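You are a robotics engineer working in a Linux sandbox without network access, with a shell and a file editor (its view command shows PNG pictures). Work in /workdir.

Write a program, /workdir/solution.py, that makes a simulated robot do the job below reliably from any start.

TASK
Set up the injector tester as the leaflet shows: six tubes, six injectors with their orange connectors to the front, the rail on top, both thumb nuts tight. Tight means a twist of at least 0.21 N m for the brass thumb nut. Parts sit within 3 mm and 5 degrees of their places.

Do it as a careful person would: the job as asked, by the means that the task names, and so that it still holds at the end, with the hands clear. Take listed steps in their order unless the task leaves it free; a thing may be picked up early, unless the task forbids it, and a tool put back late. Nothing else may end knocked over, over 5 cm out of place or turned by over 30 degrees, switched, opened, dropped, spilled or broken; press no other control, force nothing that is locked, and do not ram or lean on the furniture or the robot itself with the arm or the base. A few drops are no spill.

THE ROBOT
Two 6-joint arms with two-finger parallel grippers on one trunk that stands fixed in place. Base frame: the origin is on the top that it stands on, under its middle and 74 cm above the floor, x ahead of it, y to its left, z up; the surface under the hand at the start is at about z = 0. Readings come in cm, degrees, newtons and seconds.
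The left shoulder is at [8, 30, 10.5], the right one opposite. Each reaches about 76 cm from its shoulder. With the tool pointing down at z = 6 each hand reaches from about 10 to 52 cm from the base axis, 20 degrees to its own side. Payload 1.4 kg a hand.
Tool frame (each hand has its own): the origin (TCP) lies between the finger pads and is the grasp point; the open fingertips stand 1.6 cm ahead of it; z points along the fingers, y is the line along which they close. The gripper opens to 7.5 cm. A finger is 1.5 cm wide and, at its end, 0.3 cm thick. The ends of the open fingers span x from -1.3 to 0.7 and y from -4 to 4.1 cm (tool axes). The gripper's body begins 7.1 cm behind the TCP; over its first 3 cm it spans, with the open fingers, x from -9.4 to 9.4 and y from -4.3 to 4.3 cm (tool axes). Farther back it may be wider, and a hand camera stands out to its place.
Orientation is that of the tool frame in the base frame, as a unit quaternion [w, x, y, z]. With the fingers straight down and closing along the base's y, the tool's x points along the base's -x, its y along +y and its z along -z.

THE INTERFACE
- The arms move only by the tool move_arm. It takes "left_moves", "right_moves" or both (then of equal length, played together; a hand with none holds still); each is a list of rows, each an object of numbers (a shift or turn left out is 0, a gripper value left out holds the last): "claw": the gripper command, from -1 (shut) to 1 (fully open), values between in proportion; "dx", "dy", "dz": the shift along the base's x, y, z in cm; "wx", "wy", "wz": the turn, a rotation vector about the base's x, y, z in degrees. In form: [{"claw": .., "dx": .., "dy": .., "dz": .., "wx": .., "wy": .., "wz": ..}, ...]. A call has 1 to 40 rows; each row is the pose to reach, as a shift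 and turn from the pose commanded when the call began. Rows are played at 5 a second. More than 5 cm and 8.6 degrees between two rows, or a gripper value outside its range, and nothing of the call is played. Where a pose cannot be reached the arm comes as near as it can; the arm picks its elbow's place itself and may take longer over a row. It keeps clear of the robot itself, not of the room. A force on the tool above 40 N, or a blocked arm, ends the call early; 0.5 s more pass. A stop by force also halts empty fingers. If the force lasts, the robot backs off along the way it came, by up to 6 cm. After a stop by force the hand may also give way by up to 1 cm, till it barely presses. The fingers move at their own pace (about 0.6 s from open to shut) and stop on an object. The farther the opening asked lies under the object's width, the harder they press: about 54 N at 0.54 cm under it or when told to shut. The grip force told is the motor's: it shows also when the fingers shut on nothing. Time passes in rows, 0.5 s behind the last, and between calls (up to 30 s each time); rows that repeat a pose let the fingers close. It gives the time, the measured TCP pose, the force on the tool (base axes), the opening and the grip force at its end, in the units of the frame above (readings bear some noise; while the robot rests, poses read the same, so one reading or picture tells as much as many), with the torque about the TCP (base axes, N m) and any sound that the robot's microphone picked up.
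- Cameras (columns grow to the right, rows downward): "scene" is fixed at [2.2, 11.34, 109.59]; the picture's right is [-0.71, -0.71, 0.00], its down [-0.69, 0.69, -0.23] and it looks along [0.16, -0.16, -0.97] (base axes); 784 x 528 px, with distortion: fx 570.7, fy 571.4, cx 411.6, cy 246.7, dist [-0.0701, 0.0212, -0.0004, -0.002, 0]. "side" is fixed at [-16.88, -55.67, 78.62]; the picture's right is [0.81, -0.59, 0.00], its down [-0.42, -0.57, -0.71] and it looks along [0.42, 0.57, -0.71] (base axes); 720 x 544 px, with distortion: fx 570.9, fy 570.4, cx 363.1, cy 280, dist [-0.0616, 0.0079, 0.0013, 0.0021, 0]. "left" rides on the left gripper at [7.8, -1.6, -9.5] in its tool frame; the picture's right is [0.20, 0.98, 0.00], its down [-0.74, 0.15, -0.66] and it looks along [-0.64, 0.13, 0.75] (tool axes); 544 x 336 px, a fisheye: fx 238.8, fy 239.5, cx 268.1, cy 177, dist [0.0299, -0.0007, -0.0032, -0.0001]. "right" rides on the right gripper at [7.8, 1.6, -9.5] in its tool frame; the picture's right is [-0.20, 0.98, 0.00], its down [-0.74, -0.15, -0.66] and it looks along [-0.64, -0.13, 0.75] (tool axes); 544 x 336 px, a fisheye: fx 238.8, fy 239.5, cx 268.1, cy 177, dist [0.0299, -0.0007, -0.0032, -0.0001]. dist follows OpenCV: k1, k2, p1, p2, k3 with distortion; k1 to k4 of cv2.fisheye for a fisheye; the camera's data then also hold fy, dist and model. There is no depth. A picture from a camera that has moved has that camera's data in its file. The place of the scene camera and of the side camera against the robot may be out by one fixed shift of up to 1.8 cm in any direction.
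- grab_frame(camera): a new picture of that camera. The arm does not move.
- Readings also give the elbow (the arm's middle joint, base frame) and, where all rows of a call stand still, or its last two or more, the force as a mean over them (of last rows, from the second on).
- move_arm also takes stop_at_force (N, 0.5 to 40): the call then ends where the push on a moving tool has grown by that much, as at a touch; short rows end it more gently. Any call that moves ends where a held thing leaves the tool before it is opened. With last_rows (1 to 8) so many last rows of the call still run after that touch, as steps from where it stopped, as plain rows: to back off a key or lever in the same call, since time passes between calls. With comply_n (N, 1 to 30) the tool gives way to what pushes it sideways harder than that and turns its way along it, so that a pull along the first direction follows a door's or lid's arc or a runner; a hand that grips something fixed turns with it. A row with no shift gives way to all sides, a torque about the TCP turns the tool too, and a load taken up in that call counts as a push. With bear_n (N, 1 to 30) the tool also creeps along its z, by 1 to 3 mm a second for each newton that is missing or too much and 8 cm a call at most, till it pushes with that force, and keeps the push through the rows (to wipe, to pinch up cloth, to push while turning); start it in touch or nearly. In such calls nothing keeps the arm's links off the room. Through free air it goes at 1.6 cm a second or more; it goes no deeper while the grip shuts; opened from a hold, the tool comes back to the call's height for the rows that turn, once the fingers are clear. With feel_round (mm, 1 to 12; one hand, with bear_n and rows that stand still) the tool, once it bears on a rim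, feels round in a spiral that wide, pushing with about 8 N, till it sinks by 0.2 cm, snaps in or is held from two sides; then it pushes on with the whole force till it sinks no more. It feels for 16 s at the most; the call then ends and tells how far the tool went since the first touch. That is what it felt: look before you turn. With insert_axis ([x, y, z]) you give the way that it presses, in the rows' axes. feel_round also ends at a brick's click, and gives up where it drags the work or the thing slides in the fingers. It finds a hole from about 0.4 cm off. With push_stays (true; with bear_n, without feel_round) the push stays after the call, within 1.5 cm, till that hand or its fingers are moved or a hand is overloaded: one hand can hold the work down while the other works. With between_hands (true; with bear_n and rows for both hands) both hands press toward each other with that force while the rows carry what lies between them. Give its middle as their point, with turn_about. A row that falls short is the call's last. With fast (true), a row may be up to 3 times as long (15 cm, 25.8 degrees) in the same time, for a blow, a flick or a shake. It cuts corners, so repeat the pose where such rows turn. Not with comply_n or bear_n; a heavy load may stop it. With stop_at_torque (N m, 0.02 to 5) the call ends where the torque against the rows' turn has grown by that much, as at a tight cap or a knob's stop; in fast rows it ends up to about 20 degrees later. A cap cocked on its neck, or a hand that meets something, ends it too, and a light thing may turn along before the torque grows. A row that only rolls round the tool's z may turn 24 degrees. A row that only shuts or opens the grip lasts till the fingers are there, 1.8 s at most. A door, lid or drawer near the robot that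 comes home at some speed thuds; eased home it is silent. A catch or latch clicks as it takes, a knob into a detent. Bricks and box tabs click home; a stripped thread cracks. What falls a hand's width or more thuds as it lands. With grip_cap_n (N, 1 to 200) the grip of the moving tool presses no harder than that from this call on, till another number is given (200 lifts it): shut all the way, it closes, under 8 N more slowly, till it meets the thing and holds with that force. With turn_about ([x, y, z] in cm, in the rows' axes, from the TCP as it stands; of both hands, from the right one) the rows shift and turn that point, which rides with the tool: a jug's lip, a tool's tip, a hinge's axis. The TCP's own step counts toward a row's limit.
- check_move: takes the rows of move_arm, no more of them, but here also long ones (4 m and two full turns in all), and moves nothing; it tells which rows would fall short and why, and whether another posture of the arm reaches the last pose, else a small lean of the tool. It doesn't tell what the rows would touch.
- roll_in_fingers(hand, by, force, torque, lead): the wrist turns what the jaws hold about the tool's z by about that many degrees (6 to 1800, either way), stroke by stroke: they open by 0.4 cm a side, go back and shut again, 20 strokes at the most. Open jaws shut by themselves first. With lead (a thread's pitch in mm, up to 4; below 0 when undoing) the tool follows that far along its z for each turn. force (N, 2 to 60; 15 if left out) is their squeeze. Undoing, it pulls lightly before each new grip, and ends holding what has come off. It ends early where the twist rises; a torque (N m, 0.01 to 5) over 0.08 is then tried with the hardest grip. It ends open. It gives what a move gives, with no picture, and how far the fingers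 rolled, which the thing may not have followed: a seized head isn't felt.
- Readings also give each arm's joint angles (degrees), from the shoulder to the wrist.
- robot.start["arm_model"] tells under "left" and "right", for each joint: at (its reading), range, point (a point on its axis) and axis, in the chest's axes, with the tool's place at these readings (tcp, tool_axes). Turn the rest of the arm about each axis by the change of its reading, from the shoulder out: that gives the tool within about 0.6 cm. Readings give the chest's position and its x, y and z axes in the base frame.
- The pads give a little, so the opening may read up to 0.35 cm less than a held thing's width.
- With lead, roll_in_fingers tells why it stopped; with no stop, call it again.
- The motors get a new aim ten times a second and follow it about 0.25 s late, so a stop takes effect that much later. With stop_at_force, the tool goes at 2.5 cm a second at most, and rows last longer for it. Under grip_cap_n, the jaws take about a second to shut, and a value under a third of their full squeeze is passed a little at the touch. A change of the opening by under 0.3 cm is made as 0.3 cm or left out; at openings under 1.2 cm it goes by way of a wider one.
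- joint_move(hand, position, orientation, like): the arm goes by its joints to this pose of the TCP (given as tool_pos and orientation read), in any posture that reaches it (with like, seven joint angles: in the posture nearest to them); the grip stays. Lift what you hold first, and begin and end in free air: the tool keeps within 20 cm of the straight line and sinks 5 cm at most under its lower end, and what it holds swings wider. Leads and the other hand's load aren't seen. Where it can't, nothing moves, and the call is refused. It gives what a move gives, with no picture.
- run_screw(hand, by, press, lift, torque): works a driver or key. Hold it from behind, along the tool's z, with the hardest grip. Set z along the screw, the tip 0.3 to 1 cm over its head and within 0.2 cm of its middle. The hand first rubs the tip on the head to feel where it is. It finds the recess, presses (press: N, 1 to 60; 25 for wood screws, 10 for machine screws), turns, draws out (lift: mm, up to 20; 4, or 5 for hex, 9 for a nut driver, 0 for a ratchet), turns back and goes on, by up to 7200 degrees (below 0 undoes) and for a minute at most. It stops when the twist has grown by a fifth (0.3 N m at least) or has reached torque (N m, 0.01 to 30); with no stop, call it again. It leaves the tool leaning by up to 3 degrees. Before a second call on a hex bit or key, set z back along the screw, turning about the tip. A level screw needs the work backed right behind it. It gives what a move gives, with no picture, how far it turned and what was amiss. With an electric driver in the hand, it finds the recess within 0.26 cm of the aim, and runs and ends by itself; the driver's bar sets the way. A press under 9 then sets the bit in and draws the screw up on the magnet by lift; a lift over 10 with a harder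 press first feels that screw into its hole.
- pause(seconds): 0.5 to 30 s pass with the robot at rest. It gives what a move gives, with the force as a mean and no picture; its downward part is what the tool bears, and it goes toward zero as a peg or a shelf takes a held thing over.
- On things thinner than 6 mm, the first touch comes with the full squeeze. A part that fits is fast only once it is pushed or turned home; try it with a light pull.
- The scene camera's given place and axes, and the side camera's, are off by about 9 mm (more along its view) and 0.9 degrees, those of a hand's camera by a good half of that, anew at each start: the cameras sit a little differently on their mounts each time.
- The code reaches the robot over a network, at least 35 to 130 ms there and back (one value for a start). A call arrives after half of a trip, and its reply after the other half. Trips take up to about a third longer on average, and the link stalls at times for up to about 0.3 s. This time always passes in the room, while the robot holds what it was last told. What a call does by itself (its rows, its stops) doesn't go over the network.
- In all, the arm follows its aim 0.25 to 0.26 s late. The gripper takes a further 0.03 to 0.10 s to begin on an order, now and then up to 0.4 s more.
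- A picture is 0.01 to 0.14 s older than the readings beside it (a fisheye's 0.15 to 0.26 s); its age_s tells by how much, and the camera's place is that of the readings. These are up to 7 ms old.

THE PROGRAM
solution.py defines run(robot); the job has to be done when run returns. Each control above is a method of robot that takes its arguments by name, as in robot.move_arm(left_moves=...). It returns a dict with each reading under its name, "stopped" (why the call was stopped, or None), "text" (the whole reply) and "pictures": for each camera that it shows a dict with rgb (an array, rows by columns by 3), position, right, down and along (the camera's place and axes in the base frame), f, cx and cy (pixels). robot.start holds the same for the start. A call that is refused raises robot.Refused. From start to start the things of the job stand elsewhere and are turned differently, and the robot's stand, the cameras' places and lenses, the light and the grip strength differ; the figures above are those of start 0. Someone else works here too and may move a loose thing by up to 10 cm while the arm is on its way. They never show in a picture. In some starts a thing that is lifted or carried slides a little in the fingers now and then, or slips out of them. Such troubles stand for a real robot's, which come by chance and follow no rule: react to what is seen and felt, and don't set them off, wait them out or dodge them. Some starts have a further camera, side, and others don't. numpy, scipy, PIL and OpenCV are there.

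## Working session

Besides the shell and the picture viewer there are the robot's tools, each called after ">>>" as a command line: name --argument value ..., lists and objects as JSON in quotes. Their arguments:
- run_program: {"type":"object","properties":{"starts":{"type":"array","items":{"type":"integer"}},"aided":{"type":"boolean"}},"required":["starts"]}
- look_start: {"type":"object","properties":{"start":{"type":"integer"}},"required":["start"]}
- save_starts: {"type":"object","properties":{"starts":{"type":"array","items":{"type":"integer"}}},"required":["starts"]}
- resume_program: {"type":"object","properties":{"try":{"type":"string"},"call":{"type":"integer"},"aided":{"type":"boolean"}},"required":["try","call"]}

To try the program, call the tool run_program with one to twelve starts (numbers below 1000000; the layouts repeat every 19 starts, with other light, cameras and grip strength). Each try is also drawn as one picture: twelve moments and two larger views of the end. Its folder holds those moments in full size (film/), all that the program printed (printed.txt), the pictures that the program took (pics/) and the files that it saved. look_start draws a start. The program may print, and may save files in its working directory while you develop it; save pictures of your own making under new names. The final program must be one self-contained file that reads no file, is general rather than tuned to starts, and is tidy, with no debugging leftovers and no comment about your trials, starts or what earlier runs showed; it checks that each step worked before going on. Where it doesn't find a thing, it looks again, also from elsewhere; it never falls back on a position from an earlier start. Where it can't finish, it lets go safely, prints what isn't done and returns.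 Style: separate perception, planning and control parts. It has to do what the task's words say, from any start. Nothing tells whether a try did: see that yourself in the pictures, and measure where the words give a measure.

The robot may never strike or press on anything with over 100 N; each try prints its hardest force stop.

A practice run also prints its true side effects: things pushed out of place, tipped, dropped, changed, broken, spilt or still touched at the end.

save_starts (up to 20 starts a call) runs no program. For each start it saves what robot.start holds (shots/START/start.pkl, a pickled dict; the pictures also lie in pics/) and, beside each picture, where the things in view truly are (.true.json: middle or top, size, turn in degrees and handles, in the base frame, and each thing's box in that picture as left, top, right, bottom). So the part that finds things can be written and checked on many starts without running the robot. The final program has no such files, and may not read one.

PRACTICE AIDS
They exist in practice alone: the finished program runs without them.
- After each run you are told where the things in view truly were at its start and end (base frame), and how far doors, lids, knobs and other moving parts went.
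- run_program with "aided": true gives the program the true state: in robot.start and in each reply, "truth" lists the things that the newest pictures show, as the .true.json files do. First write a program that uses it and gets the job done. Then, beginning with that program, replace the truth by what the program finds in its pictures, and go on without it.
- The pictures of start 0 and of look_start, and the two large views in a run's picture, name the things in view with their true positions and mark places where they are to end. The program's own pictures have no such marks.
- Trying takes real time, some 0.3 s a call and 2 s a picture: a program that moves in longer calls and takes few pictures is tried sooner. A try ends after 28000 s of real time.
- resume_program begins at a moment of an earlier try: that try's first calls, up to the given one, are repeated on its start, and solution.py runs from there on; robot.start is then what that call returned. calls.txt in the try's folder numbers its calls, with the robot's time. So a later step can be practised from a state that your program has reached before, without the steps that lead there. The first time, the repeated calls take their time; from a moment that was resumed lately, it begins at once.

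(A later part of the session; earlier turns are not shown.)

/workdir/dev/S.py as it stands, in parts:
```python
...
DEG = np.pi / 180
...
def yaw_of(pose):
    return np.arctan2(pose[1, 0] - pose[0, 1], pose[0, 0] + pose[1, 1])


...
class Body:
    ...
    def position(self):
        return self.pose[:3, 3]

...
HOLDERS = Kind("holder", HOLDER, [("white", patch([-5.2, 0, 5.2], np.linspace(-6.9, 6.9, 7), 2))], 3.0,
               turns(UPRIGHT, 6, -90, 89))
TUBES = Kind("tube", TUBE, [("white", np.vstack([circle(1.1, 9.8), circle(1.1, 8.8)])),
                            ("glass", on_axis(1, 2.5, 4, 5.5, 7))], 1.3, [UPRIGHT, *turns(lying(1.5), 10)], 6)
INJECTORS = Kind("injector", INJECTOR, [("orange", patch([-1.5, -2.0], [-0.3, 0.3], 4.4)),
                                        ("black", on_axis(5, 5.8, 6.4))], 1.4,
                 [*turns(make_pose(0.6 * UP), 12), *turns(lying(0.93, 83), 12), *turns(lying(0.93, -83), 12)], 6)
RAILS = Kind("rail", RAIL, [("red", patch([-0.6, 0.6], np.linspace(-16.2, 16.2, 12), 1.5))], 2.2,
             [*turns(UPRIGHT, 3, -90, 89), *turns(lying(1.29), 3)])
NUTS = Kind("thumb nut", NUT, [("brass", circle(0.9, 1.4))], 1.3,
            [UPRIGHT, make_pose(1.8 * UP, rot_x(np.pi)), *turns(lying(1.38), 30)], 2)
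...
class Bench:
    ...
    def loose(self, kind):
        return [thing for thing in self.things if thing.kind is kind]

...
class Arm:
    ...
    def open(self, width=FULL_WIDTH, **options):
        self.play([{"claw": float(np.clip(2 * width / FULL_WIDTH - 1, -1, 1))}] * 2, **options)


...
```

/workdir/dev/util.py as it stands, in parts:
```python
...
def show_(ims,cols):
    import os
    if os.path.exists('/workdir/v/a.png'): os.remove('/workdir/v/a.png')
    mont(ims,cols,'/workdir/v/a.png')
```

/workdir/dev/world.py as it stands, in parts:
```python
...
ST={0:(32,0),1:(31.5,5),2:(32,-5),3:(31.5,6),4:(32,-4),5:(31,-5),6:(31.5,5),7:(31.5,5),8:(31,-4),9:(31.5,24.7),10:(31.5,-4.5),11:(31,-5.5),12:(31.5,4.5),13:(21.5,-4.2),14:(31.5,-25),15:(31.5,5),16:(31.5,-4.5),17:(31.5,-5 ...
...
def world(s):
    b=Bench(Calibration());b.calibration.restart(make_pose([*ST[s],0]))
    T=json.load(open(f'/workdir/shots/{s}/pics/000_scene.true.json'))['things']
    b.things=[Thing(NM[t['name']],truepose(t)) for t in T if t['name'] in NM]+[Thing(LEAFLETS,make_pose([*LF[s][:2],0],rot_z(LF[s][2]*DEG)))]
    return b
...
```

```bash
cd /workdir/dev/src; cat 80_job.py; cat ../hook.py ../probe.sh ../mk.sh ../p0.py
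```

```text
# ======================================================================================
# Control: carrying parts
# ======================================================================================

CRUISE = 11.5


class Carrier:
    """Leads the arms about the bench, picks parts up and puts them down."""

    def __init__(self, rig, bench, eyes):
        self.rig, self.bench, self.eyes = rig, bench, eyes

    def try_travel(self, arm, pose):
        """Go to a pose if there is a free way."""
        way = self.rig.space(arm, self.bench.obstacles(), load=arm.load).way(arm.tool, pose, CRUISE)
        if way:
            arm.move(way)
            arm.trim = np.eye(4)
        return way is not None

    def travel(self, arm, pose):
        if not self.try_travel(arm, pose):
            raise Trouble(f"there is no free way for the {arm.hand} arm")

    def park(self, arm):
        if np.linalg.norm(arm.tool[:3, 3] - park_pose(arm.hand)[:3, 3]) > 5:
            self.travel(arm, park_pose(arm.hand))

    def sight_thing(self, arm, thing, shift):
        """Bring a loose thing's pose up to date from the hand's camera."""
        sight = self.eyes.look(arm)
        turn = 0.01 if thing.kind in (TUBES, NUTS) and tilt_of(thing.pose) < 0.3 else 120 * shift / thing.kind.size
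        match = self.eyes.locate(sight, thing, on_bench(thing.pose, shift, turn), thing)
        note('pick', thing.kind.name, match.quality, match.count, tw(thing.pose, match.pose))  #D
        overlay('pick', sight.picture, [Body(thing.shape, match.pose), *self.bench.obstacles(thing)], sight.screens)  #D
        if match.quality < 0.5:
            raise Trouble(f"the {thing.kind.name} is not where it was")
        thing.pose = match.pose
        return sight

    def pick(self, plan):
        arm, thing, grip = self.rig.arms[plan.hand], plan.thing, GRIPS[plan.thing.kind]
        hold = inverse(thing.pose) @ plan.pick.tool
        back = plan.pick.away[:3, 3] - plan.pick.tool[:3, 3]
        self.park(self.rig.other(arm))
        self.travel(arm, plan.pick.away)
        arm.open(grip.width + PICK_PLAY)
        sight = self.sight_thing(arm, thing, 0.5)
        for other in self.bench.things:
            if (other is not thing and other.kind in (TUBES, NUTS) and other.is_near(thing.pose, 16)
                    and self.bench.is_gone(sight.picture, other, sight.screens)):
                raise Trouble(f"a {other.kind.name} has been moved")
        if np.linalg.norm((thing.pose @ hold)[:3, 3] + back - arm.tool[:3, 3]) > 0.6:
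            arm.move_to(shifted(thing.pose @ hold, 0.9 * back))
        arm.move_to(thing.pose @ hold)
        for _ in range(2):
            self.sight_thing(arm, thing, 0.25)
            if np.linalg.norm((thing.pose @ hold)[:3, 3] - arm.tool[:3, 3]) < 0.15:
                break
            arm.settle(thing.pose @ hold, 0.12)
        in_hand = inverse(arm.tool) @ thing.pose
        arm.open(0)
        note('gripped', arm.width, arm.force, arm.reading('grasp_force'))  #D
        if not -0.4 < arm.width - grip.width < 0.2:
            arm.open(grip.width + PICK_PLAY)
            arm.move_to(shifted(arm.tool, back))
            raise Trouble(f"the fingers missed the {thing.kind.name}")
        self.bench.things.remove(thing)
        arm.load, thing.pose, thing.width = thing, in_hand, arm.width
        arm.move_to(shifted(arm.tool, grip.lift * UP))
        self.sight_load(arm)

    def sight_load(self, arm, watched=False, strained=False):
        """Bring the held part's pose up to date; if watched, also from the other hand's camera."""
        sight = self.eyes.look(arm, strained)
        if not (arm.holds and self.eyes.measure_load(arm, sight)):
            raise Trouble(f"the {arm.load.kind.name} is not in the fingers as it should be")
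        if watched:
            self.eyes.watch_load(arm, sight)
        return sight

    def post_watcher(self, arm):
        """Bring the other hand's camera to where it sees this hand's part from another side, if it can."""
        watcher, (gripper, part) = self.rig.other(arm), arm.bodies(arm.tool)
        watcher.open()
        space = self.rig.space(watcher, self.bench.obstacles() + arm.bodies(shifted(arm.tool, -5 * UP)))
        picture = self.rig.picture(watcher.hand)

        def merit(tool):
            picture.pose, picture.open[:] = tool @ watcher.mount, 1
            self.eyes.hide_arms(picture, [arm])
            return view_merit(picture, part, [gripper, *watcher.bodies(tool)], (arm.tool @ arm.mount)[:3, 3])

        poses = sorted(viewpoints(space, part.position, (20, 40), (35, 85), 6, 80), key=merit, reverse=True)
        note('watcher', len(poses), poses and (merit(poses[0]), (poses[0] @ watcher.mount)[:3, 3] - part.position))  #D
        return any(merit(pose) > 0 and self.try_travel(watcher, pose) for pose in poses[:3])

    def align(self, arm, find_goal, height, watched):
        """Bring the held part straight above its goal. Returns the goal as last seen."""
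        turn = (0.3 if arm.load.kind is RAILS else 1.2) * DEG
        for _ in range(4):
            goal = find_goal(self.sight_load(arm, watched))
            miss = twist_between(shifted(goal, height * UP), arm.tool @ arm.load.pose)
            note('align', tw(shifted(goal, height * UP), arm.tool @ arm.load.pose), tr(arm.load.kind.name, arm.tool[:3, 3]))  #D
            if np.linalg.norm(miss[:2]) < 0.12 and abs(miss[2]) < 0.5 and np.linalg.norm(miss[3:]) < 1.5 * turn:
                break
            arm.settle(shifted(goal, height * UP) @ inverse(arm.load.pose), 0.1, turn)
        return goal

    def lower(self, arm, goal, entry, push):
        """Lower the held part, in short steps where it enters and where it comes home, until it bears push."""
        least, stalls = np.inf, 0
        for _ in range(30):
            height = (arm.tool @ arm.load.pose)[2, 3] - goal[2, 3]
            if height < -0.05 or stalls > 4:
                break
            step = 0.9 if 1.5 < height < entry - 0.5 else min(0.35, height + 0.2)
            stopped = arm.creep(shifted(goal, height * UP) @ inverse(arm.load.pose), step, stop_at_force=22)
            sunk = height - (arm.tool @ arm.load.pose)[2, 3] + goal[2, 3]
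            note('  down', tw(goal, arm.tool @ arm.load.pose), arm.force, stopped or '')  #D
            stalls = stalls + 1 if sunk < 0.5 * step else 0
            if not stalls:
                least = min(least, arm.force[2])
            if not arm.holds or (stalls and stopped) or arm.force[2] > min(least + push + 6 * (not stalls), 28):
                break

    def insert(self, arm, find_goal, entry):
        """Bring the held part to its goal, into which it enters from entry above. It is still held afterwards."""
        kind, watched = arm.load.kind, False
        self.travel(arm, shifted(find_goal(None), (entry + HOVER + 0.5) * UP) @ inverse(arm.load.pose))
        for attempt, aside in enumerate([0 * UP, 0 * UP, *circle(0.15, 0, 4)]):
            if not watched and attempt == (kind is not RAILS):
                watched = self.post_watcher(arm)
            goal = shifted(self.align(arm, find_goal, entry + HOVER, watched), aside)
            self.lower(arm, goal, entry, min(9 + 3 * attempt, 16))
            self.sight_load(arm, watched, strained=True)
            note('lowered', attempt, tw(goal, arm.tool @ arm.load.pose), tr(kind.name, arm.tool[:3, 3]))  #D
            if (arm.tool @ arm.load.pose)[2, 3] - goal[2, 3] < 0.45:
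                return
            arm.move_to(shifted(arm.tool, (goal[2, 3] + entry + HOVER + 0.6 - (arm.tool @ arm.load.pose)[2, 3]) * UP))
        raise Trouble(f"the {kind.name} does not go in")

    def release(self, arm, back):
        """Let go of the part and draw the fingers back."""
        arm.open(arm.load.width + 0.1 + RELEASE_PLAY)
        arm.load = None
        arm.move_to(shifted(arm.tool, back))


# ======================================================================================
# Control: turning the nuts
# ======================================================================================

PITCH = 0.125
TIGHT = 0.21
SNUG = 0.15
FIRM = 0.36


class NutTurner:
    """Turns the nut on one stud, stroke by stroke."""

    def __init__(self, carrier, slot):
        self.carrier, self.bench, self.eyes, self.slot = carrier, carrier.bench, carrier.eyes, slot
        rig, top = carrier.rig, self.bench.seat(NUTS, slot)
        self.width = GRIPS[NUTS].width + SWING_PLAY
        spaces = [Space(hand, rig.calibration, self.bench.obstacles((NUTS, slot)), np.zeros((0, 4)), self.width)
                  for hand in HANDS]
        strokes = [stroke for space in spaces
                   for stroke in plan_strokes(space, top, shifted(top, (RAIL_TOP - top[2, 3]) * UP))]
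        if not strokes:
            raise Trouble("no hand can turn the nut")
        self.stroke = max(strokes, key=lambda stroke: stroke.merit)
        self.arm = rig.arms[self.stroke.hand]
        note('stroke', slot, self.stroke.hand, self.stroke.tilt / DEG, self.stroke.headings[[0, -1]] / DEG)  #D

    @property
    def tools(self):
        return self.stroke.tools(self.bench.part(NUTS, self.slot).pose)

    @property
    def index(self):
        """Which of the stroke's poses the tool is nearest to."""
        return int(np.argmax([tool[:3, 1] @ self.arm.tool[:3, 1] for tool in self.tools]))

    @property
    def gap(self):
        return self.bench.part(NUTS, self.slot).position[2] - RAIL_TOP

    def swing_to(self, index):
        """Lead the open fingers round the nut."""
        steps = np.linspace(self.index, index, int(abs(index - self.index) / 1.5) + 2)
        self.arm.move([self.tools[k] for k in steps[1:].round().astype(int)])

    def measure(self):
        """Find how high the nut sits."""
        sight, nut = self.eyes.look(self.arm), self.bench.part(NUTS, self.slot)
        match = self.eyes.locate(sight, nut, spread(np.array([0.02, 0.02, 0.2]), 0.2), (NUTS, self.slot))
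        note('nut', match.quality, match.pose[2, 3], tr(' nut', nut.position), tr('rail', nut.position))  #D
        if match.quality < 0.45:
            overlay('nut', sight.picture, self.bench.obstacles(), sight.screens)  #D
            raise Trouble("the nut is not on its stud")
        self.bench.put(NUTS, self.slot, max(match.pose[2, 3], RAIL_TOP) - SEAT_Z[NUTS])

    def arrive(self):
        middle = self.tools[len(self.tools) // 2]
        self.carrier.park(self.carrier.rig.other(self.arm))
        self.carrier.travel(self.arm, shifted(middle, 3 * UP))
        self.arm.open(self.width)
        self.measure()
        self.arm.move_to(self.tools[len(self.tools) // 2])

    def leave(self):
        self.swing_to(len(self.tools) // 2)
        self.measure()
        self.arm.move_to(shifted(self.arm.tool, 3 * UP))

    def grip(self, look=False):
        """Take the nut at the start of the stroke."""
        self.swing_to(0)
        if look:
            self.measure()
        self.arm.settle(self.tools[0], 0.18)
        self.arm.open(0)
        if not -0.4 < self.arm.width - GRIPS[NUTS].width < 0.2:
            self.arm.open(self.width)
            raise Trouble("the fingers missed the nut")

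    def run_down(self):
        """Turn the nut down until it nearly touches the rail."""
        lead, press = PITCH * self.stroke.angle / (2 * np.pi), 0.1
        while (count := min(5, int((self.gap - 0.08) / lead))) > 0:
            before = self.gap
            for _ in range(count):
                self.grip()
                sink = (press if before > 0.55 else lead / 2) * UP
                stopped = self.arm.follow([shifted(tool, -sink) for tool in self.tools[2::2]], stop_at_torque=0.3)
                note('turn', self.arm.twist, self.arm.force, stopped or '')  #D
                self.arm.open(self.width)
                if stopped:
                    break
            self.measure()
            if before - self.gap < 0.3 * count * lead:
                press += 0.1
                if press > 0.55:
                    raise Trouble("the nut does not run down its thread")

    def idle_twist(self):
        """What the joints' friction adds to the twist, felt on a part of the stroke with open fingers."""
        twists = []
        for tool in self.tools[self.index + 2::2][:5]:
            self.arm.move([tool])
            twists.append(self.arm.twist)
        return np.mean(twists[1:])

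    def tighten(self, wanted):
        """Turn the nut in short steps until it resists with the wanted twist. Returns the twist that it took."""
        idle, best = self.idle_twist(), 0.0
        for _ in range(12):
            self.grip()
            twists, index = [0.0], 0
            while index < len(self.tools) - 1 and min(twists[-2:]) < wanted:
                goal = min(index + (1 if twists[-1] > 0.7 * wanted else 3), len(self.tools) - 1)
                self.arm.move(self.tools[index + 1:goal + 1])
                twists, index = twists + [self.arm.twist - idle], goal
            self.arm.open(self.width)
            reached = np.minimum(twists[1:], twists[:-1]).max()
            note('twists', idle, np.array(twists), tr(' nut', self.arm.tool[:3, 3]))  #D
            if reached >= wanted or TIGHT + 0.05 < reached < best + 0.02:
                return max(best, reached)
            best = max(best, reached)
        raise Trouble("the nut does not get tight")


# ======================================================================================
# Control: the job
# ======================================================================================

KINDS = (LEAFLETS, HOLDERS, RAILS, TUBES, INJECTORS, NUTS)
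PLACES = [*[(kind, slot) for kind in (TUBES, INJECTORS) for slot in (0, 5, 1, 4, 2, 3)],
          (RAILS, 0), (NUTS, 0), (NUTS, 1)]
TIGHTENING = [(1, SNUG), (0, FIRM), (1, FIRM)]


class Job:
    """The steps of the job in their order, and what is done when one of them fails."""

    def __init__(self, robot):
        self.rig = Rig(robot)
        self.bench = Bench(self.rig.calibration)
        self.eyes = Eyes(self.rig, self.bench)
        self.carrier = Carrier(self.rig, self.bench, self.eyes)
        self.twists = {}

    def prepare(self):
        for arm in self.rig.arms.values():
            any(self.eyes.find_mount(arm) for _ in range(3))
            arm.move(self.rig.space(arm, []).way(arm.tool, park_pose(arm.hand), STUD_TOP + 3))
        self.eyes.find_stand()
        self.eyes.survey(KINDS)
        for arm in reversed(self.rig.arms.values()):
            self.calibrate(arm)
            self.carrier.park(arm)
        self.eyes.survey(KINDS)

    def calibrate(self, arm):
        """Look at the stand from several places, each time from where the arm is least well known."""
        calibration = self.rig.calibration
        for seed in range(6):
            space = self.rig.space(arm, self.bench.obstacles())
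            point = transform(calibration.stand, [0, (0, 5, -5)[seed % 3], 3])
            poses = viewpoints(space, point, (20, 36), (20, 65), CRUISE + 2, seed=seed)
            if seed == 0:
                poses.sort(key=space.slack)
            else:
                poses.sort(key=lambda pose: np.linalg.slogdet(calibration.uncertainty(arm.hand, space.joints(pose)))[1])
            if any(self.carrier.try_travel(arm, pose) for pose in poses[:-4:-1]):
                self.eyes.look(arm)

    def plan(self, things, seat):
        best = None
        for thing, hand in itertools.product(things, HANDS):
            grip = GRIPS[thing.kind]
            other = HANDS[1 - HANDS.index(hand)]
            balls = berth(other, solve_joints(other, park_pose(other)), park_pose(other))
            spaces = [Space(hand, self.rig.calibration, self.bench.obstacles(thing), balls, grip.width + play)
                      for play in (PICK_PLAY, RELEASE_PLAY)]
            plan = plan_transfer(*spaces, thing, seat)
            if plan and (best is None or plan.cost < best.cost):
                best = plan
            if best and best.cost < 9 and hand == HANDS[-1]:
                break
        if best is None:
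            raise Trouble("no grasp")
        return best

    def install(self, kind, slot):
        """Take a loose part of a kind and put it in its place."""
        seat = self.bench.seat(kind, slot)
        order = (lambda t: np.linalg.norm(t.position - seat[:3, 3])) if kind is NUTS else (lambda t: t.position[0])
        plan = self.plan(sorted(self.bench.loose(kind), key=order), seat)
        note('== PLAN', kind.name, slot, plan.hand, plan.cost, plan.thing.position, plan.pick.tool[:3, 2], plan.place.tool[:3, 2])  #D
        arm, turn = self.rig.arms[plan.hand], inverse(seat) @ plan.goal

        def find_goal(sight):
            goal = self.bench.seat(kind, slot) @ turn
            if sight and kind is INJECTORS:
                match = self.eyes.locate(sight, self.bench.part(TUBES, slot),
                                         spread(0.04, np.array([0.6, 0.6, 0.01])), (TUBES, slot))
                if match.quality > 0.6:
                    goal[:2, 3] = transform(match.pose, 10 * UP)[:2]
            return goal

        self.carrier.pick(plan)
        self.carrier.insert(arm, find_goal, GRIPS[kind].entry)
        self.carrier.release(arm, plan.place.away[:3, 3] - plan.place.tool[:3, 3])
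        sight = self.eyes.look(arm)
        self.bench.put(kind, slot)
        match, seated = self.eyes.check_part(sight, kind, slot)
        overlay('placed', sight.picture, self.bench.obstacles(), sight.screens)  #D
        if not seated:
            note('NOT SEATED')  #D

    def turn_nut(self, slot, twist):
        turner = NutTurner(self.carrier, slot)
        turner.arrive()
        turner.run_down()
        reached = turner.tighten(twist) if twist else 0.0
        turner.leave()
        self.twists[slot] = max(twist, reached)

    def next_step(self):
        """The first step that is not done yet, or None."""
        for kind, slot in PLACES:
            if (kind, slot) not in self.bench.placed:
                return functools.partial(self.install, kind, slot)
            if kind is NUTS and slot not in self.twists:
                return functools.partial(self.turn_nut, slot, 0.0)
        for slot, twist in TIGHTENING:
            if self.twists[slot] < twist:
                return functools.partial(self.turn_nut, slot, twist)
        return None

    def recover(self):
        for arm in self.rig.arms.values():
            if arm.load and not arm.holds:
                arm.load = None
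            assert not arm.load
        for arm in self.rig.arms.values():
            self.carrier.park(arm)
        self.eyes.survey(KINDS, fallen=True)

    def work(self):
        if not restore(self):  #D
            self.prepare()
        troubles = 0
        while (step := self.next_step()) and troubles < 4:
            keep(self)  #D
            try:
                step()
            except Trouble as trouble:
                note('TROUBLE', trouble, snd(self.rig.readings))  #D
                troubles += 1
                self.recover()
        for arm in self.rig.arms.values():
            self.carrier.park(arm)


def run(robot):
    Job(robot).work()


# ---- dev hook ----
import pickle as _pk, time as _tm, traceback as _tb, os as _os
np.set_printoptions(suppress=True,linewidth=170,precision=2)
class _H: log=[]; notes=[]; npic=0; ncall=0; truth=None; replay=None; out='.'; k=0
def note(*a):
    s=f'[{_H.ncall}] '+' '.join(f'{x:.2f}' if isinstance(x,(float,np.floating)) else str(x) for x in a); _H.notes.append(s)
def tw(a,b):
    t=twist_between(a,b); return np.r_[t[:3],t[3:]/DEG]
def pz(p): return np.r_[p[:3,3],yaw_of(p)/DEG,tilt_of(p)/DEG]
def overlay(tag,pic,bodies,screens=(),sc=2):
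    a=cv2.resize((255*np.clip(pic.colours,0,1)).astype(np.uint8)[:,:,::-1],None,fx=sc,fy=sc,interpolation=cv2.INTER_CUBIC)
    o=Outline(pic,bodies,screens,np.eye(4))
    if len(o):
        for p,f,c in zip(o.pixels,*o.edges(2)):
            cv2.circle(a,tuple(int(v) for v in ((p+.5)*sc-.5)*16),10,(0,255,0) if abs(f)<1.2 and c>.15 else (255,0,255),-1,cv2.LINE_AA,4)
    _H.k+=1
    cv2.imwrite(f'{_H.out}/o{_H.ncall:04d}_{tag}.jpg',a[::-1,::-1] if pic.fisheye else a,[1,85])
class _Proxy:
    def __init__(s,robot): s._r=robot; s.start=robot.start; s.Refused=robot.Refused; s._keep('start',{},robot.start,0)
    def _keep(s,name,kw,r,dt):
        r=dict(r); 
        if r.get('pictures'): r['pictures']={c:{**p,'rgb':cv2.imencode('.png',np.asarray(p['rgb']))[1]} for c,p in r['pictures'].items()}
        if r.get('truth'): _H.truth=r['truth']
        _H.log.append((name,kw,r,dt))
    def __getattr__(s,name):
        f=getattr(s._r,name)
        def g(**kw):
            t=_tm.time(); r=f(**kw); _H.ncall+=1; s._keep(name,kw,r,_tm.time()-t); return r
        return g
def _kinds(): return {k.name:k for k in (LEAFLETS,HOLDERS,RAILS,TUBES,INJECTORS,NUTS)}
def keep(job):
    _pk.dump(dict(cal=job.rig.calibration.__dict__,mounts={h:a.mount for h,a in job.rig.arms.items()},scene=job.eyes.scene_in_stand,placed={(k.name,s):p for (k,s),p in job.bench.placed.items()},gains=job.rig.gains,twists=job.twists,
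      things=[(t.kind.name,t.pose) for t in job.bench.things],loads={h:(a.load.kind.name,a.load.pose) for h,a in job.rig.arms.items() if a.load}),open(f'{_H.out}/state{_H.ncall:04d}.pkl','wb'))
def restore(job):
    import base64
    if not globals().get('_STATE'): return False
    s=_pk.loads(base64.b64decode(_STATE));K=_kinds();job.rig.calibration.__dict__.update(s['cal']);job.eyes.scene_in_stand=s['scene'];job.rig.gains=s.get('gains',{});job.twists=s.get('twists',{})
    for h,a in job.rig.arms.items():
        a.mount=s['mounts'][h]
        if h in s.get('loads',{}): a.load=Thing(K[s['loads'][h][0]],s['loads'][h][1])
    job.bench.placed={(K[k],i):p for (k,i),p in s['placed'].items()};job.bench.things=[Thing(K[k],p) for k,p in s.get('things',[])]
    if 'left_tool_pos' not in job.rig.readings: job.rig.readings=job.rig.robot.pause(seconds=.5)
    return True
def tr(name,p):
    t=[t for t in _H.truth or [] if name[-4:] in t['name'] and 'holder' not in t['name']]
    t=min(t,key=lambda t:np.linalg.norm(np.array(t['centre'])-p),default=None)
    return t and (t['centre'],t['yaw'],t['tilt'],t['foot_top_z'])
def snd(r): return [l for l in r['text'].split('\n') if not l.startswith(('left_','right_','chest','time_s','stopped in'))and 'allow a turn' not in l]
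_run=run
_H.fits=[];_SN={id(globals()[n]):n for n in ('STAND','TUBE','INJECTOR','RAIL','NUT','HOLDER','LEAFLET')}
_gs=gripper_shape
def gripper_shape(h,w):
    s=_gs(h,w);_SN[id(s)]=f'gripper_shape({h!r},{float(w)})';return s
_fo=fit_outline
def fit_outline(picture,bodies,screens,frame,cov,search=True):
    m=_fo(picture,bodies,screens,frame,cov,search)
    if picture.fisheye: _H.fits.append(dict(call=picture.call,pose=picture.pose,gain=picture.colours[100,200]/picture.raw[100,200],bodies=[(_SN.get(id(b.shape)),b.pose) for b in bodies],screens=[(_SN.get(id(b.shape)),b.pose) for b in screens],frame=frame,cov=cov,search=search,result=m.pose,q=m.quality))
    return m
_pi=Picture.__init__
def _pinit(s,d): _pi(s,d);s.call=_H.ncall
Picture.__init__=_pinit
def run(robot):
    t=_tm.time()
    try: _run(_Proxy(robot))
    except Exception: note(_tb.format_exc()); print(_tb.format_exc()[-700:])
    finally:
        note('calls',_H.ncall,'real',_tm.time()-t,'in calls',sum(x[3] for x in _H.log))
        open(f'{_H.out}/notes.txt','w').write('\n'.join(_H.notes)+'\n')
        if not _H.replay: _pk.dump(_H.log,open('log.pkl','wb'));_pk.dump(_H.fits,open('fits.pkl','wb'))
        print('\n'.join(n[:110] for n in _H.notes if 'TROUBLE' in n or 'NOT SEATED' in n)[-500:],_H.notes[-1])

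#!/bin/bash
# probe.sh p7.py [state.pkl]  -> solution.py
cd /workdir/dev; ./mk.sh; cat S.py $1 hook.py > ../solution.py
if [ -n "$2" ]; then echo "_STATE='$(base64 -w0 $2)'" >> ../solution.py; fi
python3 -m py_compile ../solution.py
#!/bin/bash
cd /workdir; cat dev/src/*.py > dev/S.py
```

```bash
cd /workdir/dev; cat crops.py world.py util.py; grep -n -E "^\[(26[0-9]|27[0-9]|28[0-9])\]" ../runs/016_start11/notes.txt | cut -c1-200
```

```text
import sys,cv2,numpy as np,os
from util import mont
x0,y0,w,h,sc,cols=[float(a) for a in sys.argv[1].split(',')];ims=[]
if os.path.exists('/workdir/v/a.png'): os.remove('/workdir/v/a.png')
for f in sys.argv[2:]:
    a=cv2.resize(cv2.imread(f)[int(y0):int(y0+h),int(x0):int(x0+w)],None,fx=sc,fy=sc,interpolation=cv2.INTER_AREA if sc<1 else cv2.INTER_CUBIC);cv2.putText(a,os.path.basename(f)[1:-4],(3,12),0,.45,(0,255,255));ims.append(a)
mont(ims,int(cols),'/workdir/v/a.png')
from util import *
NM={'measuring tube':TUBES,'fuel injector':INJECTORS,'red fuel rail':RAILS,'brass thumb nut':NUTS,'injector holder':HOLDERS}
ST={0:(32,0),1:(31.5,5),2:(32,-5),3:(31.5,6),4:(32,-4),5:(31,-5),6:(31.5,5),7:(31.5,5),8:(31,-4),9:(31.5,24.7),10:(31.5,-4.5),11:(31,-5.5),12:(31.5,4.5),13:(21.5,-4.2),14:(31.5,-25),15:(31.5,5),16:(31.5,-4.5),17:(31.5,-5),18:(26,28.9)}
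LF={0:(57,4,7),1:(54,-4,-8),2:(59,-17,3),3:(55,-2,4),4:(57,-9,0),5:(53,2,0),6:(55,16,-7),7:(57,17,1),8:(57,-12,0),9:(57,16,-3),10:(58,-9,-2),11:(59,-5,-2),12:(53,-8,-2),13:(44,-9,-4),14:(53,-30,5),15:(55,10,-4),16:(55,-8,-1),17:(57,-11,5),18:(49,18,2)}
def truepose(t):
    k=NM[t['name']];c=t['centre'];p=make_pose([c[0],c[1],t['foot_top_z'][0]],rot_z((t['yaw']+90)*DEG))
    return p@make_pose([.75,0,0]) if k is INJECTORS else p
def world(s):
    b=Bench(Calibration());b.calibration.restart(make_pose([*ST[s],0]))
    T=json.load(open(f'/workdir/shots/{s}/pics/000_scene.true.json'))['things']
    b.things=[Thing(NM[t['name']],truepose(t)) for t in T if t['name'] in NM]+[Thing(LEAFLETS,make_pose([*LF[s][:2],0],rot_z(LF[s][2]*DEG)))]
    return b
def hd(tool):
    y=tool[:3,1];az=np.arctan2(-y[0],y[1]);return round(az/DEG),round(np.arctan2(tool[:3,2]@[np.cos(az),np.sin(az),0],-tool[2,2])/DEG)
from S import *
import pickle,json,glob,time
np.set_printoptions(suppress=True,linewidth=170,precision=3)
def joints(r,h): return np.array(r[h+'_joint angles'])[[0,1,3,4,5,6]]*DEG
def toolpose(r,h):
    o=r[h+'_orientation']; return make_pose(r[h+'_tool_pos'],Rotation.from_quat(o[1:]+o[:1]).as_matrix())
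def draw(pic,outs,sc=3,edges=True,gamma=1.0):
    a=(255*np.clip(pic.raw,0,1)**gamma).astype(np.uint8)[:,:,::-1]
    a=cv2.resize(a,None,fx=sc,fy=sc,interpolation=cv2.INTER_CUBIC)
    for o in outs:
        if not len(o): continue
        off,cl=o.edges(2)
        for p,f,c in zip(o.pixels,off,cl):
            good=abs(f)<1.2 and c>0.15
            cv2.circle(a,tuple(int(v) for v in ((p+.5)*sc-.5)*16),16 if sc>1.5 else 8,(0,255,0) if good else (255,0,255),-1,cv2.LINE_AA,4)
    return a[::-1,::-1].copy() if pic.fisheye else a
def mont(ims,cols,out):
    H=max(i.shape[0] for i in ims);W=max(i.shape[1] for i in ims)
    ims=[cv2.copyMakeBorder(i,0,H-i.shape[0],0,W-i.shape[1],0) for i in ims]
    while len(ims)%cols: ims.append(ims[0]*0)
    cv2.imwrite(out,np.vstack([np.hstack(ims[i:i+cols]) for i in range(0,len(ims),cols)]))
def getpic(r):
    c,p=list(r['pictures'].items())[0]; return Picture({**p,'rgb':cv2.imdecode(p['rgb'],1)})
def views(run):
    L=pickle.load(open(f'/workdir/runs/{run}/log.pkl','rb'));V,stand=pickle.load(open(f'/workdir/runs/{run}/views.pkl','rb'));g={}
    for v in V:
        v['pic']=p=getpic(L[v['call']][2]);v['truth']=L[0][2]['truth'];v['stand']=stand;v['run']=run
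        if 'h' in v: p.pose=v['tool']@v['mount']
        g[v.get('h')]=v['gain']=p.balance(stand[1,3],g.get(v.get('h')))
    return V
def crop(pic,pt,half,out=300,ols=()):
    c=pic.pixels(np.array(pt,float));r=half*pic.focal[0]/np.linalg.norm(pt-pic.pose[:3,3]);sc=out/2/r;sg=-1 if pic.fisheye else 1
    M=np.array([[sg*sc,0,out/2-sg*sc*c[0]],[0,sg*sc,out/2-sg*sc*c[1]]])
    a=cv2.warpAffine((255*np.clip(pic.colours,0,1)).astype(np.uint8)[:,:,::-1],M,(out,out),flags=cv2.INTER_CUBIC)
    for o in ols:
        if len(o):
            for p,f,c in zip(o.pixels,*o.edges(2)): cv2.circle(a,tuple(int(v) for v in 16*(M@[*p,1])),10,(0,255,0) if abs(f)<1.2 and c>.15 else (255,0,255),-1,cv2.LINE_AA,4)
    return a
def fits(run):
    L=pickle.load(open(f'/workdir/runs/{run}/log.pkl','rb'));F=pickle.load(open(f'/workdir/runs/{run}/fits.pkl','rb'))
    for f in F: f['L']=L;f['name']=f['bodies'][0][0]
    return L,F
def fitpic(f):
    p=getpic(f['L'][f['call']][2]);p.pose=f['pose'];p.colours=p.raw*np.nan_to_num(f['gain'],nan=1).astype(np.float32)
    return p,[Body(eval(n),P) for n,P in f['bodies']],[Body(eval(n),P) for n,P in f['screens'] if n]
def tw(a,b):
    t=twist_between(a,b); return np.r_[t[:3],t[3:]/DEG]
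def show_(ims,cols):
    import os
    if os.path.exists('/workdir/v/a.png'): os.remove('/workdir/v/a.png')
    mont(ims,cols,'/workdir/v/a.png')
242:[261] look right 1368 0.82 [ 0.12 -0.02  0.06 -0.05 -0.2  -0.07]
243:[261] check injector 0 0.88 129  [0.02 0.   0.02 0.09 0.14 0.13] ([30.8, 6.5, 13.8], -90.0, 0, [10.4, 17.2])
244:[261] == PLAN injector 5 right 8.27 [ 25.64 -42.51   1.07] [ 0.57  0.57 -0.59] [ 0.8  -0.14 -0.59]
245:[266] look right 833 0.68 [-0.01 -0.02  0.03 -0.21 -0.1   0.08]
246:[266] pick injector 0.61 113 [-0.74 -0.17 -0.35  0.04 -0.11 -1.5 ]
247:[269] look right 213 0.65 [-0.01  0.02 -0.01 -0.01 -0.04 -0.02]
248:[269] pick injector 0.60 114 [-0.01 -0.02 -0.    0.03  0.   -3.66]
249:[270] gripped 1.78 [-1.8  4.   0.7] 57.4
250:[272] look right 559 0.60 [ 0.01 -0.01  0.01 -0.05  0.01 -0.03]
251:[272] load 0.46 164 [ 0.07  0.   -0.03  0.02  0.1   0.21] SLID 0.51 [ 0.26  0.   -0.32 -0.11 -2.32  0.18]
252:[276] look right 696 0.83 [-0.08 -0.05  0.03 -0.03 -0.11  0.22]
253:[276] load 0.63 165 [ 0.01 -0.01 -0.01  0.17  0.04  0.35] SLID 0.77 [ 0.03  0.04 -0.02 10.13  0.17  8.23]
254:[276] align [ -0.05  -0.08   0.49   0.06   0.2  -13.12] ([30.8, -16.4, 16.7], -103.0, 1, [13.2, 20.1])
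255:[280] look right 1028 0.84 [-0.02  0.06 -0.02 -0.19 -0.12 -0.01]
256:[280] load 0.81 170 [-0.   -0.   -0.   -0.04 -0.1   0.14] or 0.82 [ 0.01 -0.   -0.01  0.03 -0.32  0.2 ]
257:[280] align [-0.09  0.05  0.05  0.   -0.13 -0.33] ([30.7, -16.5, 16.2], -90.0, 1, [12.8, 19.7])
258:[281]   down [-0.06 -0.03  2.01 -0.09 -0.07  0.28] [0.6 2.7 1.1] 
259:[282]   down [-0.   -0.03  1.68 -0.09 -0.07  0.28] [0.1 1.7 1. ] 
260:[283]   down [0.   0.06 1.41 0.16 0.07 0.03] [-1.  -0.8 -1. ] 
261:[284]   down [-0.07  0.08  1.1  -0.13  0.05  0.13] [-0.1 -0.7  0.8] 
262:[285]   down [-0.03  0.05  0.73 -0.08  0.05  0.03] [0.4 0.2 1.7] 
263:[286]   down [ 0.04  0.01  0.28  0.01  0.06 -0.17] [0.3 2.  0.1] 
264:[287]   down [ 0.02  0.01  0.05  0.24 -0.29 -0.08] [-0.7 -0.3  4.1] 
265:[288]   down [ 0.02  0.02  0.01  0.24 -0.29 -0.08] [-5.4 -3.2  7.3] 
266:[289]   down [ 0.02 -0.01 -0.13 -0.17 -0.21 -0.02] [-4.9 -1.5  9.6] 
```

```bash
cd /workdir/dev; python3 crops.py 200,60,700,560,0.7,3 ../runs/016_start11/o0266_pick.jpg ../runs/016_start11/o0269_pick.jpg ../runs/016_start11/o0272_load.jpg ../runs/016_start1/o0232_pick.jpg ../runs/016_start7/o0333_pick.jpg ../runs/016_start2/o0775_nut.jpg
```

```text
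(no output)
```

View /workdir/v/a.png

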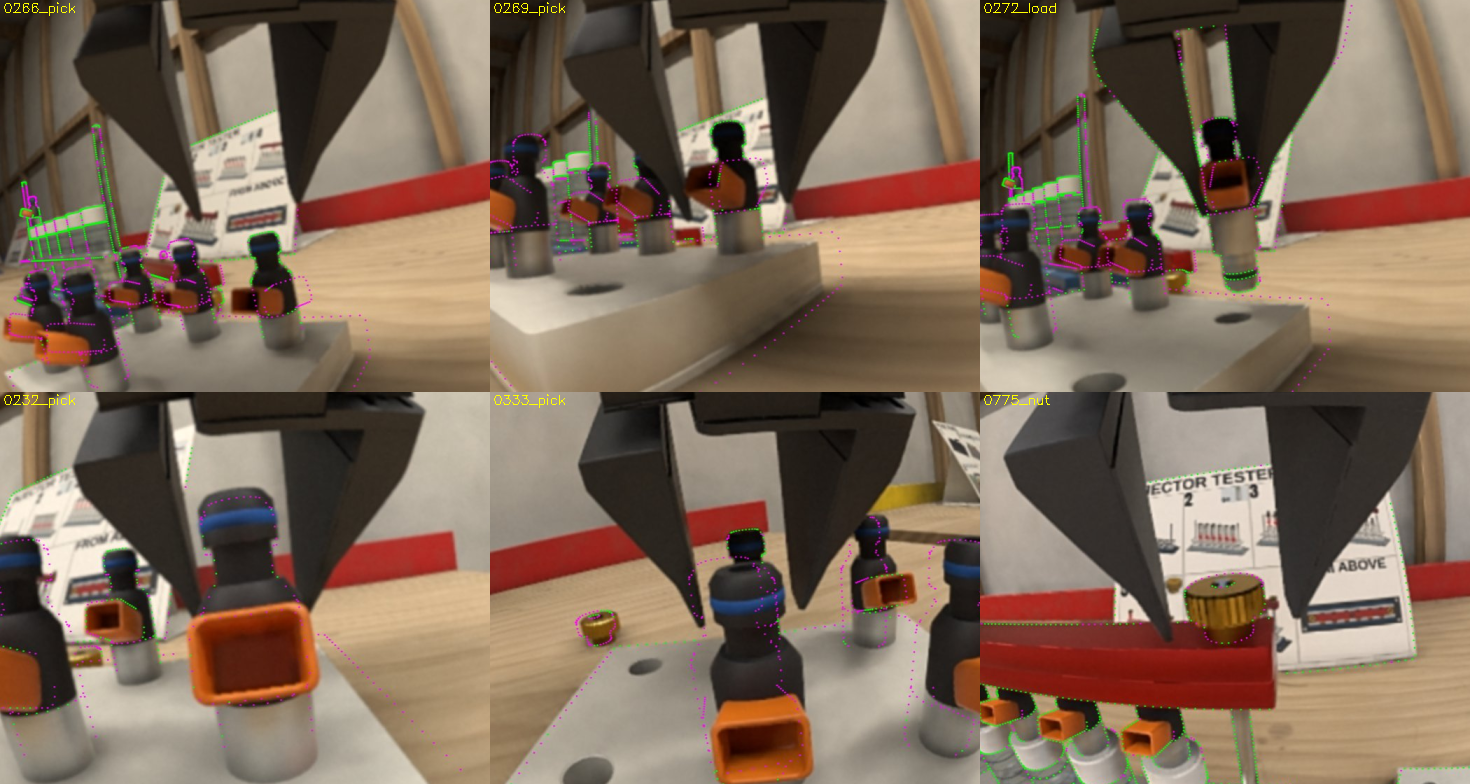

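```bash
cd /workdir/dev; ./mk.sh; python3 - <<'E'
from world import *
for s in range(19):
    b=world(s)
    f=lambda k:' '.join(f'({t.position[0]:.0f},{t.position[1]:.0f}'+(f',{yaw_of(t.pose)/DEG:.0f})' if k in(RAILS,HOLDERS,INJECTORS) else ')') for t in b.loose(k))
    print(s,ST[s],'T',f(TUBES),'H',f(HOLDERS),'R',f(RAILS),'N',f(NUTS));print('      I',f(INJECTORS))
E
```

```text
0 (32, 0) T (26,26) (18,27) (22,41) (32,26) (33,34) (40,34) H (25,-34,20) R (47,0,-18) N (47,28) (50,-23)
      I (20,-30,20) (22,-35,20) (23,-39,20) (26,-28,20) (28,-32,20) (30,-37,20)
1 (31.5, 5) T (20,23) (28,34) (16,34) (40,27) (46,34) (34,48) H (31,-30,7) R (46,6,5) N (48,26) (41,-21)
      I (27,-25,7) (28,-30,7) (29,-35,7) (34,-24,7) (34,-29,7) (35,-34,7)
2 (32, -5) T (17,20) (27,24) (26,34) (34,20) (46,20) (42,31) H (32,-37,-12) R (47,-6,-14) N (45,14) (46,-28)
      I (30,-31,-12) (29,-36,-12) (28,-41,-12) (36,-32,-12) (35,-37,-12) (34,-42,-12)
3 (31.5, 6) T (24,29) (29,35) (17,43) (41,34) (49,34) (39,42) H (20,-20,15) R (44,9,-15) N (48,29) (33,-20)
      I (16,-16,15) (17,-21,15) (18,-26,15) (22,-14,15) (23,-19,15) (25,-24,15)
4 (32, -4) T (18,17) (20,27) (28,26) (44,20) (34,28) (26,21) H (28,-35,8) R (47,-4,-165) N (50,19) (47,-25)
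      I (24,-30,8) (25,-35,8) (26,-40,8) (31,-29,8) (31,-34,8) (32,-39,8)
5 (31, -5) T (18,21) (23,15) (15,31) (42,21) (26,22) (36,26) H (24,-38,35) R (45,1,-7) N (52,26) (38,-30)
      I (19,-35,35) (22,-40,35) (25,-44,35) (24,-32,35) (27,-36,35) (30,-40,35)
6 (31.5, 5) T (24,29) (22,34) (29,47) (40,30) (48,38) (34,37) H (28,-27,2) R (45,9,-8) N (47,30) (40,-21)
      I (25,-22,2) (25,-27,2) (25,-32,2) (31,-22,2) (32,-27,2) (32,-32,2)
7 (31.5, 5) T (21,20) (21,26) (22,35) (28,32) (30,39) (23,45) H (26,-28,-31) R (46,12,1) N (42,36) (42,-25)
      I (26,-22,-31) (24,-27,-31) (21,-31,-31) (32,-26,-31) (29,-30,-31) (27,-34,-31)
8 (31, -4) T (20,17) (26,22) (24,31) (33,20) (33,26) (46,34) H (25,-36,-9) R (44,-4,-171) N (42,23) (46,-28)
      I (23,-30,-9) (22,-35,-9) (21,-40,-9) (29,-31,-9) (28,-36,-9) (28,-41,-9)
9 (31.5, 24.7) T (24,48) (17,57) (25,58) (33,50) (43,56) (37,65) H (23,-10,-3) R (47,21,-18) N (42,51) (40,-2)
      I (20,-5,-3) (20,-10,-3) (20,-15,-3) (27,-5,-3) (27,-10,-3) (26,-15,-3)
10 (31.5, -4.5) T (21,16) (26,25) (28,32) (32,20) (48,26) (34,34) H (28,-40,14) R (49,2,-11) N (57,20) (50,-31)
      I (23,-36,14) (25,-41,14) (26,-46,14) (30,-34,14) (31,-39,14) (32,-44,14)
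11 (31, -5.5) T (40,15) (21,16) (27,27) (45,15) (37,22) (26,38) H (22,-38,4) R (46,-8,161) N (47,22) (33,-30)
      I (18,-34,4) (19,-39,4) (19,-44,4) (25,-33,4) (25,-38,4) (26,-43,4)
12 (31.5, 4.5) T (23,34) (41,31) (31,33) (36,30) (48,32) (27,48) H (31,-29,35) R (43,3,-5) N (56,17) (49,-10)
      I (26,-27,35) (29,-31,35) (31,-35,35) (31,-23,35) (34,-27,35) (37,-31,35)
13 (21.5, -4.2) T (12,10) (15,26) (31,34) (32,12) (24,25) (23,32) H (23,-37,-1) R (35,-8,170) N (38,15) (37,-29)
      I (20,-32,-1) (20,-37,-1) (20,-42,-1) (26,-32,-1) (26,-37,-1) (26,-42,-1)
14 (31.5, -25) T (22,-1) (29,2) (27,14) (44,2) (38,3) (35,16) H  R (43,-21,-9) N (52,3) (44,-53)
      I (25,-54,-16) (24,-59,-16) (23,-63,-16) (32,-56,-16) (30,-60,-16) (29,-65,-16)
15 (31.5, 5) T (42,30) (22,25) (25,46) (28,31) (38,38) (39,48) H (32,-28,-5) R (47,7,-173) N (44,36) (48,-19)
      I (29,-23,-5) (29,-28,-5) (28,-33,-5) (36,-23,-5) (35,-28,-5) (35,-33,-5)
16 (31.5, -4.5) T (17,22) (28,26) (20,34) (42,24) (35,26) (34,33) H (27,-34,-22) R (50,-6,-3) N (41,16) (40,-34)
      I (26,-28,-22) (24,-32,-22) (22,-37,-22) (32,-30,-22) (30,-35,-22) (28,-39,-22)
17 (31.5, -5) T (22,10) (23,26) (16,31) (28,18) (33,27) (50,34) H (34,-40,15) R (40,-5,-3) N (47,6) (47,-29)
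      I (29,-36,15) (31,-41,15) (32,-46,15) (36,-35,15) (37,-40,15) (38,-44,15)
18 (26, 28.9) T (19,53) (24,62) (13,59) (28,55) (39,57) (30,73) H  R (40,28,18) N (44,49) (40,6)
      I (23,-0,-24) (21,-5,-24) (19,-9,-24) (29,-3,-24) (27,-7,-24) (25,-12,-24)
```

```bash
cd /workdir/dev; python3 - <<'E'
from util import *
ims=[cv2.resize(cv2.imread(f'../shots/{s}/pics/000_scene.png'),None,fx=.62,fy=.62,interpolation=cv2.INTER_AREA) for s in (3,9,13,14,15,18)]
show_(ims,3)
E
```

```text
(no output)
```

View /workdir/v/a.png

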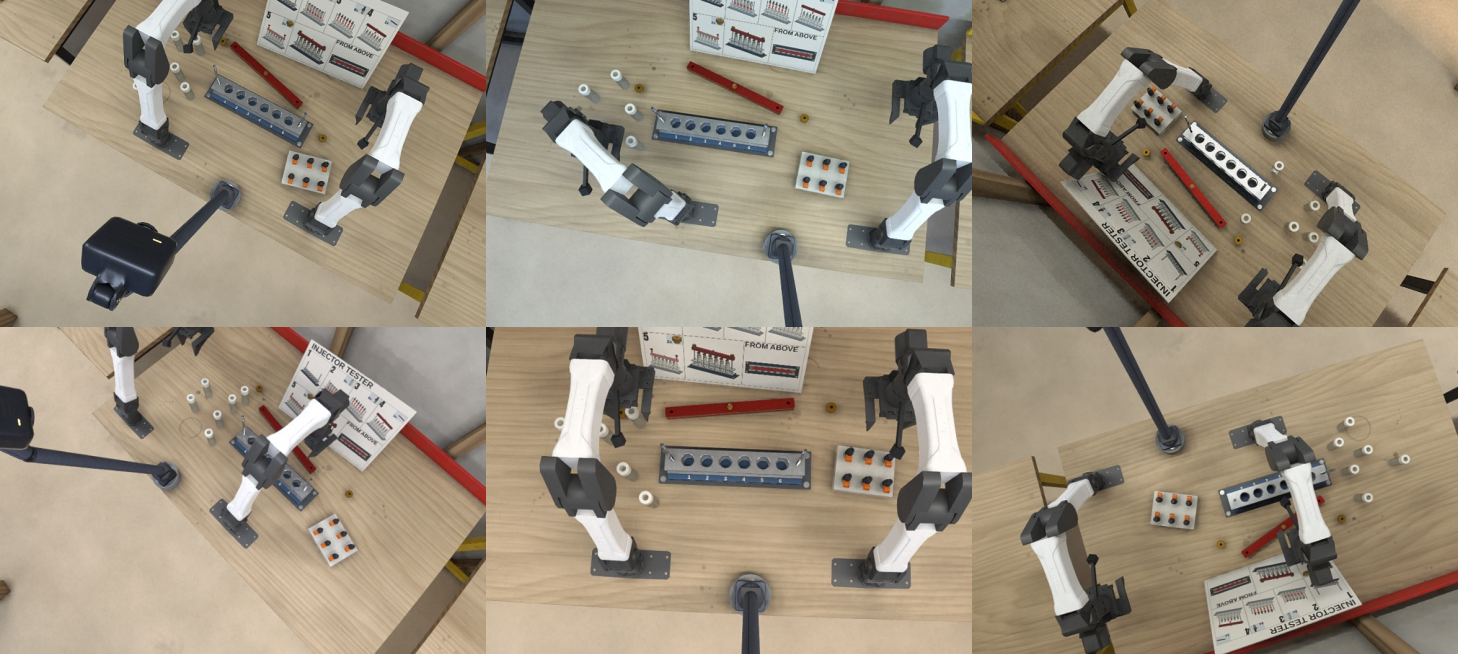

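```bash
cd /workdir/dev; cp -r src src_v2; cat t_det.py; python3 - <<'E'
import glob,re,numpy as np,collections
D=collections.defaultdict(list)
for f in glob.glob('../runs/01[56]_start*/notes.txt'):
    last=None
    for l in open(f):
        m=re.match(r'\[\d+\] (pick|check) (tube|injector|rail|thumb nut) (?:\d )?([\d.]+) (\d+)',l)
        if 'PLAN' in l: last=None
        if m:
            k=m[1]+('1' if last is None and m[1]=='pick' else '');last=1
            D[k,m[2]].append((float(m[3]),int(m[4])))
        m=re.match(r'\[\d+\] (nut|watch) ([\d.]+)',l)
        if m: D[m[1],''].append((float(m[2]),0))
for k,v in sorted(D.items()):
    v=np.array(v);print(k,len(v),np.sort(v[:,0])[:8],np.percentile(v[:,0],[25,50,90]),np.percentile(v[:,1],[0,10,50]))
E
```

```text
from util import *
import sys
NM={'measuring tube':TUBES,'fuel injector':INJECTORS,'red fuel rail':RAILS,'brass thumb nut':NUTS,'injector holder':HOLDERS}
for s in range(0,19,3):
    r=pickle.load(open(f'../shots/{s}/start.pkl','rb'))
    T=json.load(open(f'../shots/{s}/pics/000_scene.true.json'))['things']
    p=Picture(r['pictures']['scene']);p.balance(0);t0=time.time()
    scr=[Body(gripper_shape(h,7.5),toolpose(r,h)) for h in HANDS]
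    for h in HANDS: p.cover(np.vstack(arm_balls(h,joints(r,h),toolpose(r,h)))*[1,1,1,1.3])
    v=TopView(p,(0,-80),(75,85));out=[]
    for k in (STANDS,LEAFLETS,HOLDERS,RAILS,TUBES,INJECTORS,NUTS):
        ms=sorted(find(v,k,scr,rise=1.0),key=lambda m:-m.quality*m.count)
        tr=[np.array(t['centre'][:2]) for t in T if NM.get(t['name']) is k]
        out.append(k.name[:4]+f'{len(tr)}:'+','.join(('' if not tr or min(np.linalg.norm(m.pose[:2,3]-t) for t in tr)<3.5 else '!')+f'{m.quality*100:.0f}/{m.count}' for m in ms[:k.number+1] if m.quality>0))
        if k in (STANDS,LEAFLETS,HOLDERS) and ms: scr.append(Body(k.shape,ms[0].pose))
    print(s,' '.join(out),f'{time.time()-t0:.1f}s')
('check', 'injector') 52 [0.73 0.75 0.79 0.8  0.8  0.81 0.81 0.82] [0.8475 0.895  0.939 ] [113. 115. 117.]
('check', 'rail') 5 [0.66 0.73 0.74 0.81 0.84] [0.73  0.74  0.828] [133. 141. 186.]
('check', 'thumb nut') 8 [0.85 0.85 0.87 0.88 0.89 0.9  0.9  0.93] [0.865 0.885 0.909] [63.  63.7 65. ]
('check', 'tube') 80 [0.71 0.72 0.73 0.74 0.76 0.78 0.79 0.79] [0.83 0.87 0.92] [ 82.   98.8 136. ]
('nut', '') 69 [0.39 0.45 0.46 0.49 0.49 0.52 0.58 0.6 ] [0.69 0.76 0.94] [0. 0. 0.]
('pick', 'injector') 88 [0.   0.   0.   0.   0.   0.   0.49 0.5 ] [0.7725 0.85   0.95  ] [  0.   30.8 114. ]
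('pick', 'rail') 9 [0.66 0.68 0.75 0.8  0.81 0.94 0.95 0.95] [0.75  0.81  0.954] [145.  145.8 181. ]
('pick', 'thumb nut') 15 [0.92 0.92 0.95 0.95 0.95 0.97 0.97 0.97] [0.95 0.97 1.  ] [62. 62. 63.]
('pick', 'tube') 106 [0.65 0.65 0.66 0.68 0.69 0.69 0.7  0.71] [0.79  0.845 0.9  ] [234.  250.  265.5]
('pick1', 'injector') 63 [0.58 0.61 0.73 0.75 0.78 0.79 0.81 0.81] [0.885 0.92  0.98 ] [ 24.  81. 113.]
('pick1', 'rail') 5 [0.63 0.82 0.85 0.94 0.95] [0.82  0.85  0.946] [157. 157. 196.]
('pick1', 'thumb nut') 10 [0.   0.92 0.97 0.97 0.99 1.   1.   1.  ] [0.97  0.995 1.   ] [65.  65.9 67. ]
('pick1', 'tube') 84 [0.23 0.24 0.26 0.71 0.73 0.78 0.78 0.78] [0.8375 0.88   0.92  ] [205.  229.3 256.5]
('watch', '') 27 [0.42 0.51 0.56 0.57 0.6  0.65 0.66 0.69] [0.675 0.84  0.904] [0. 0. 0.]
```

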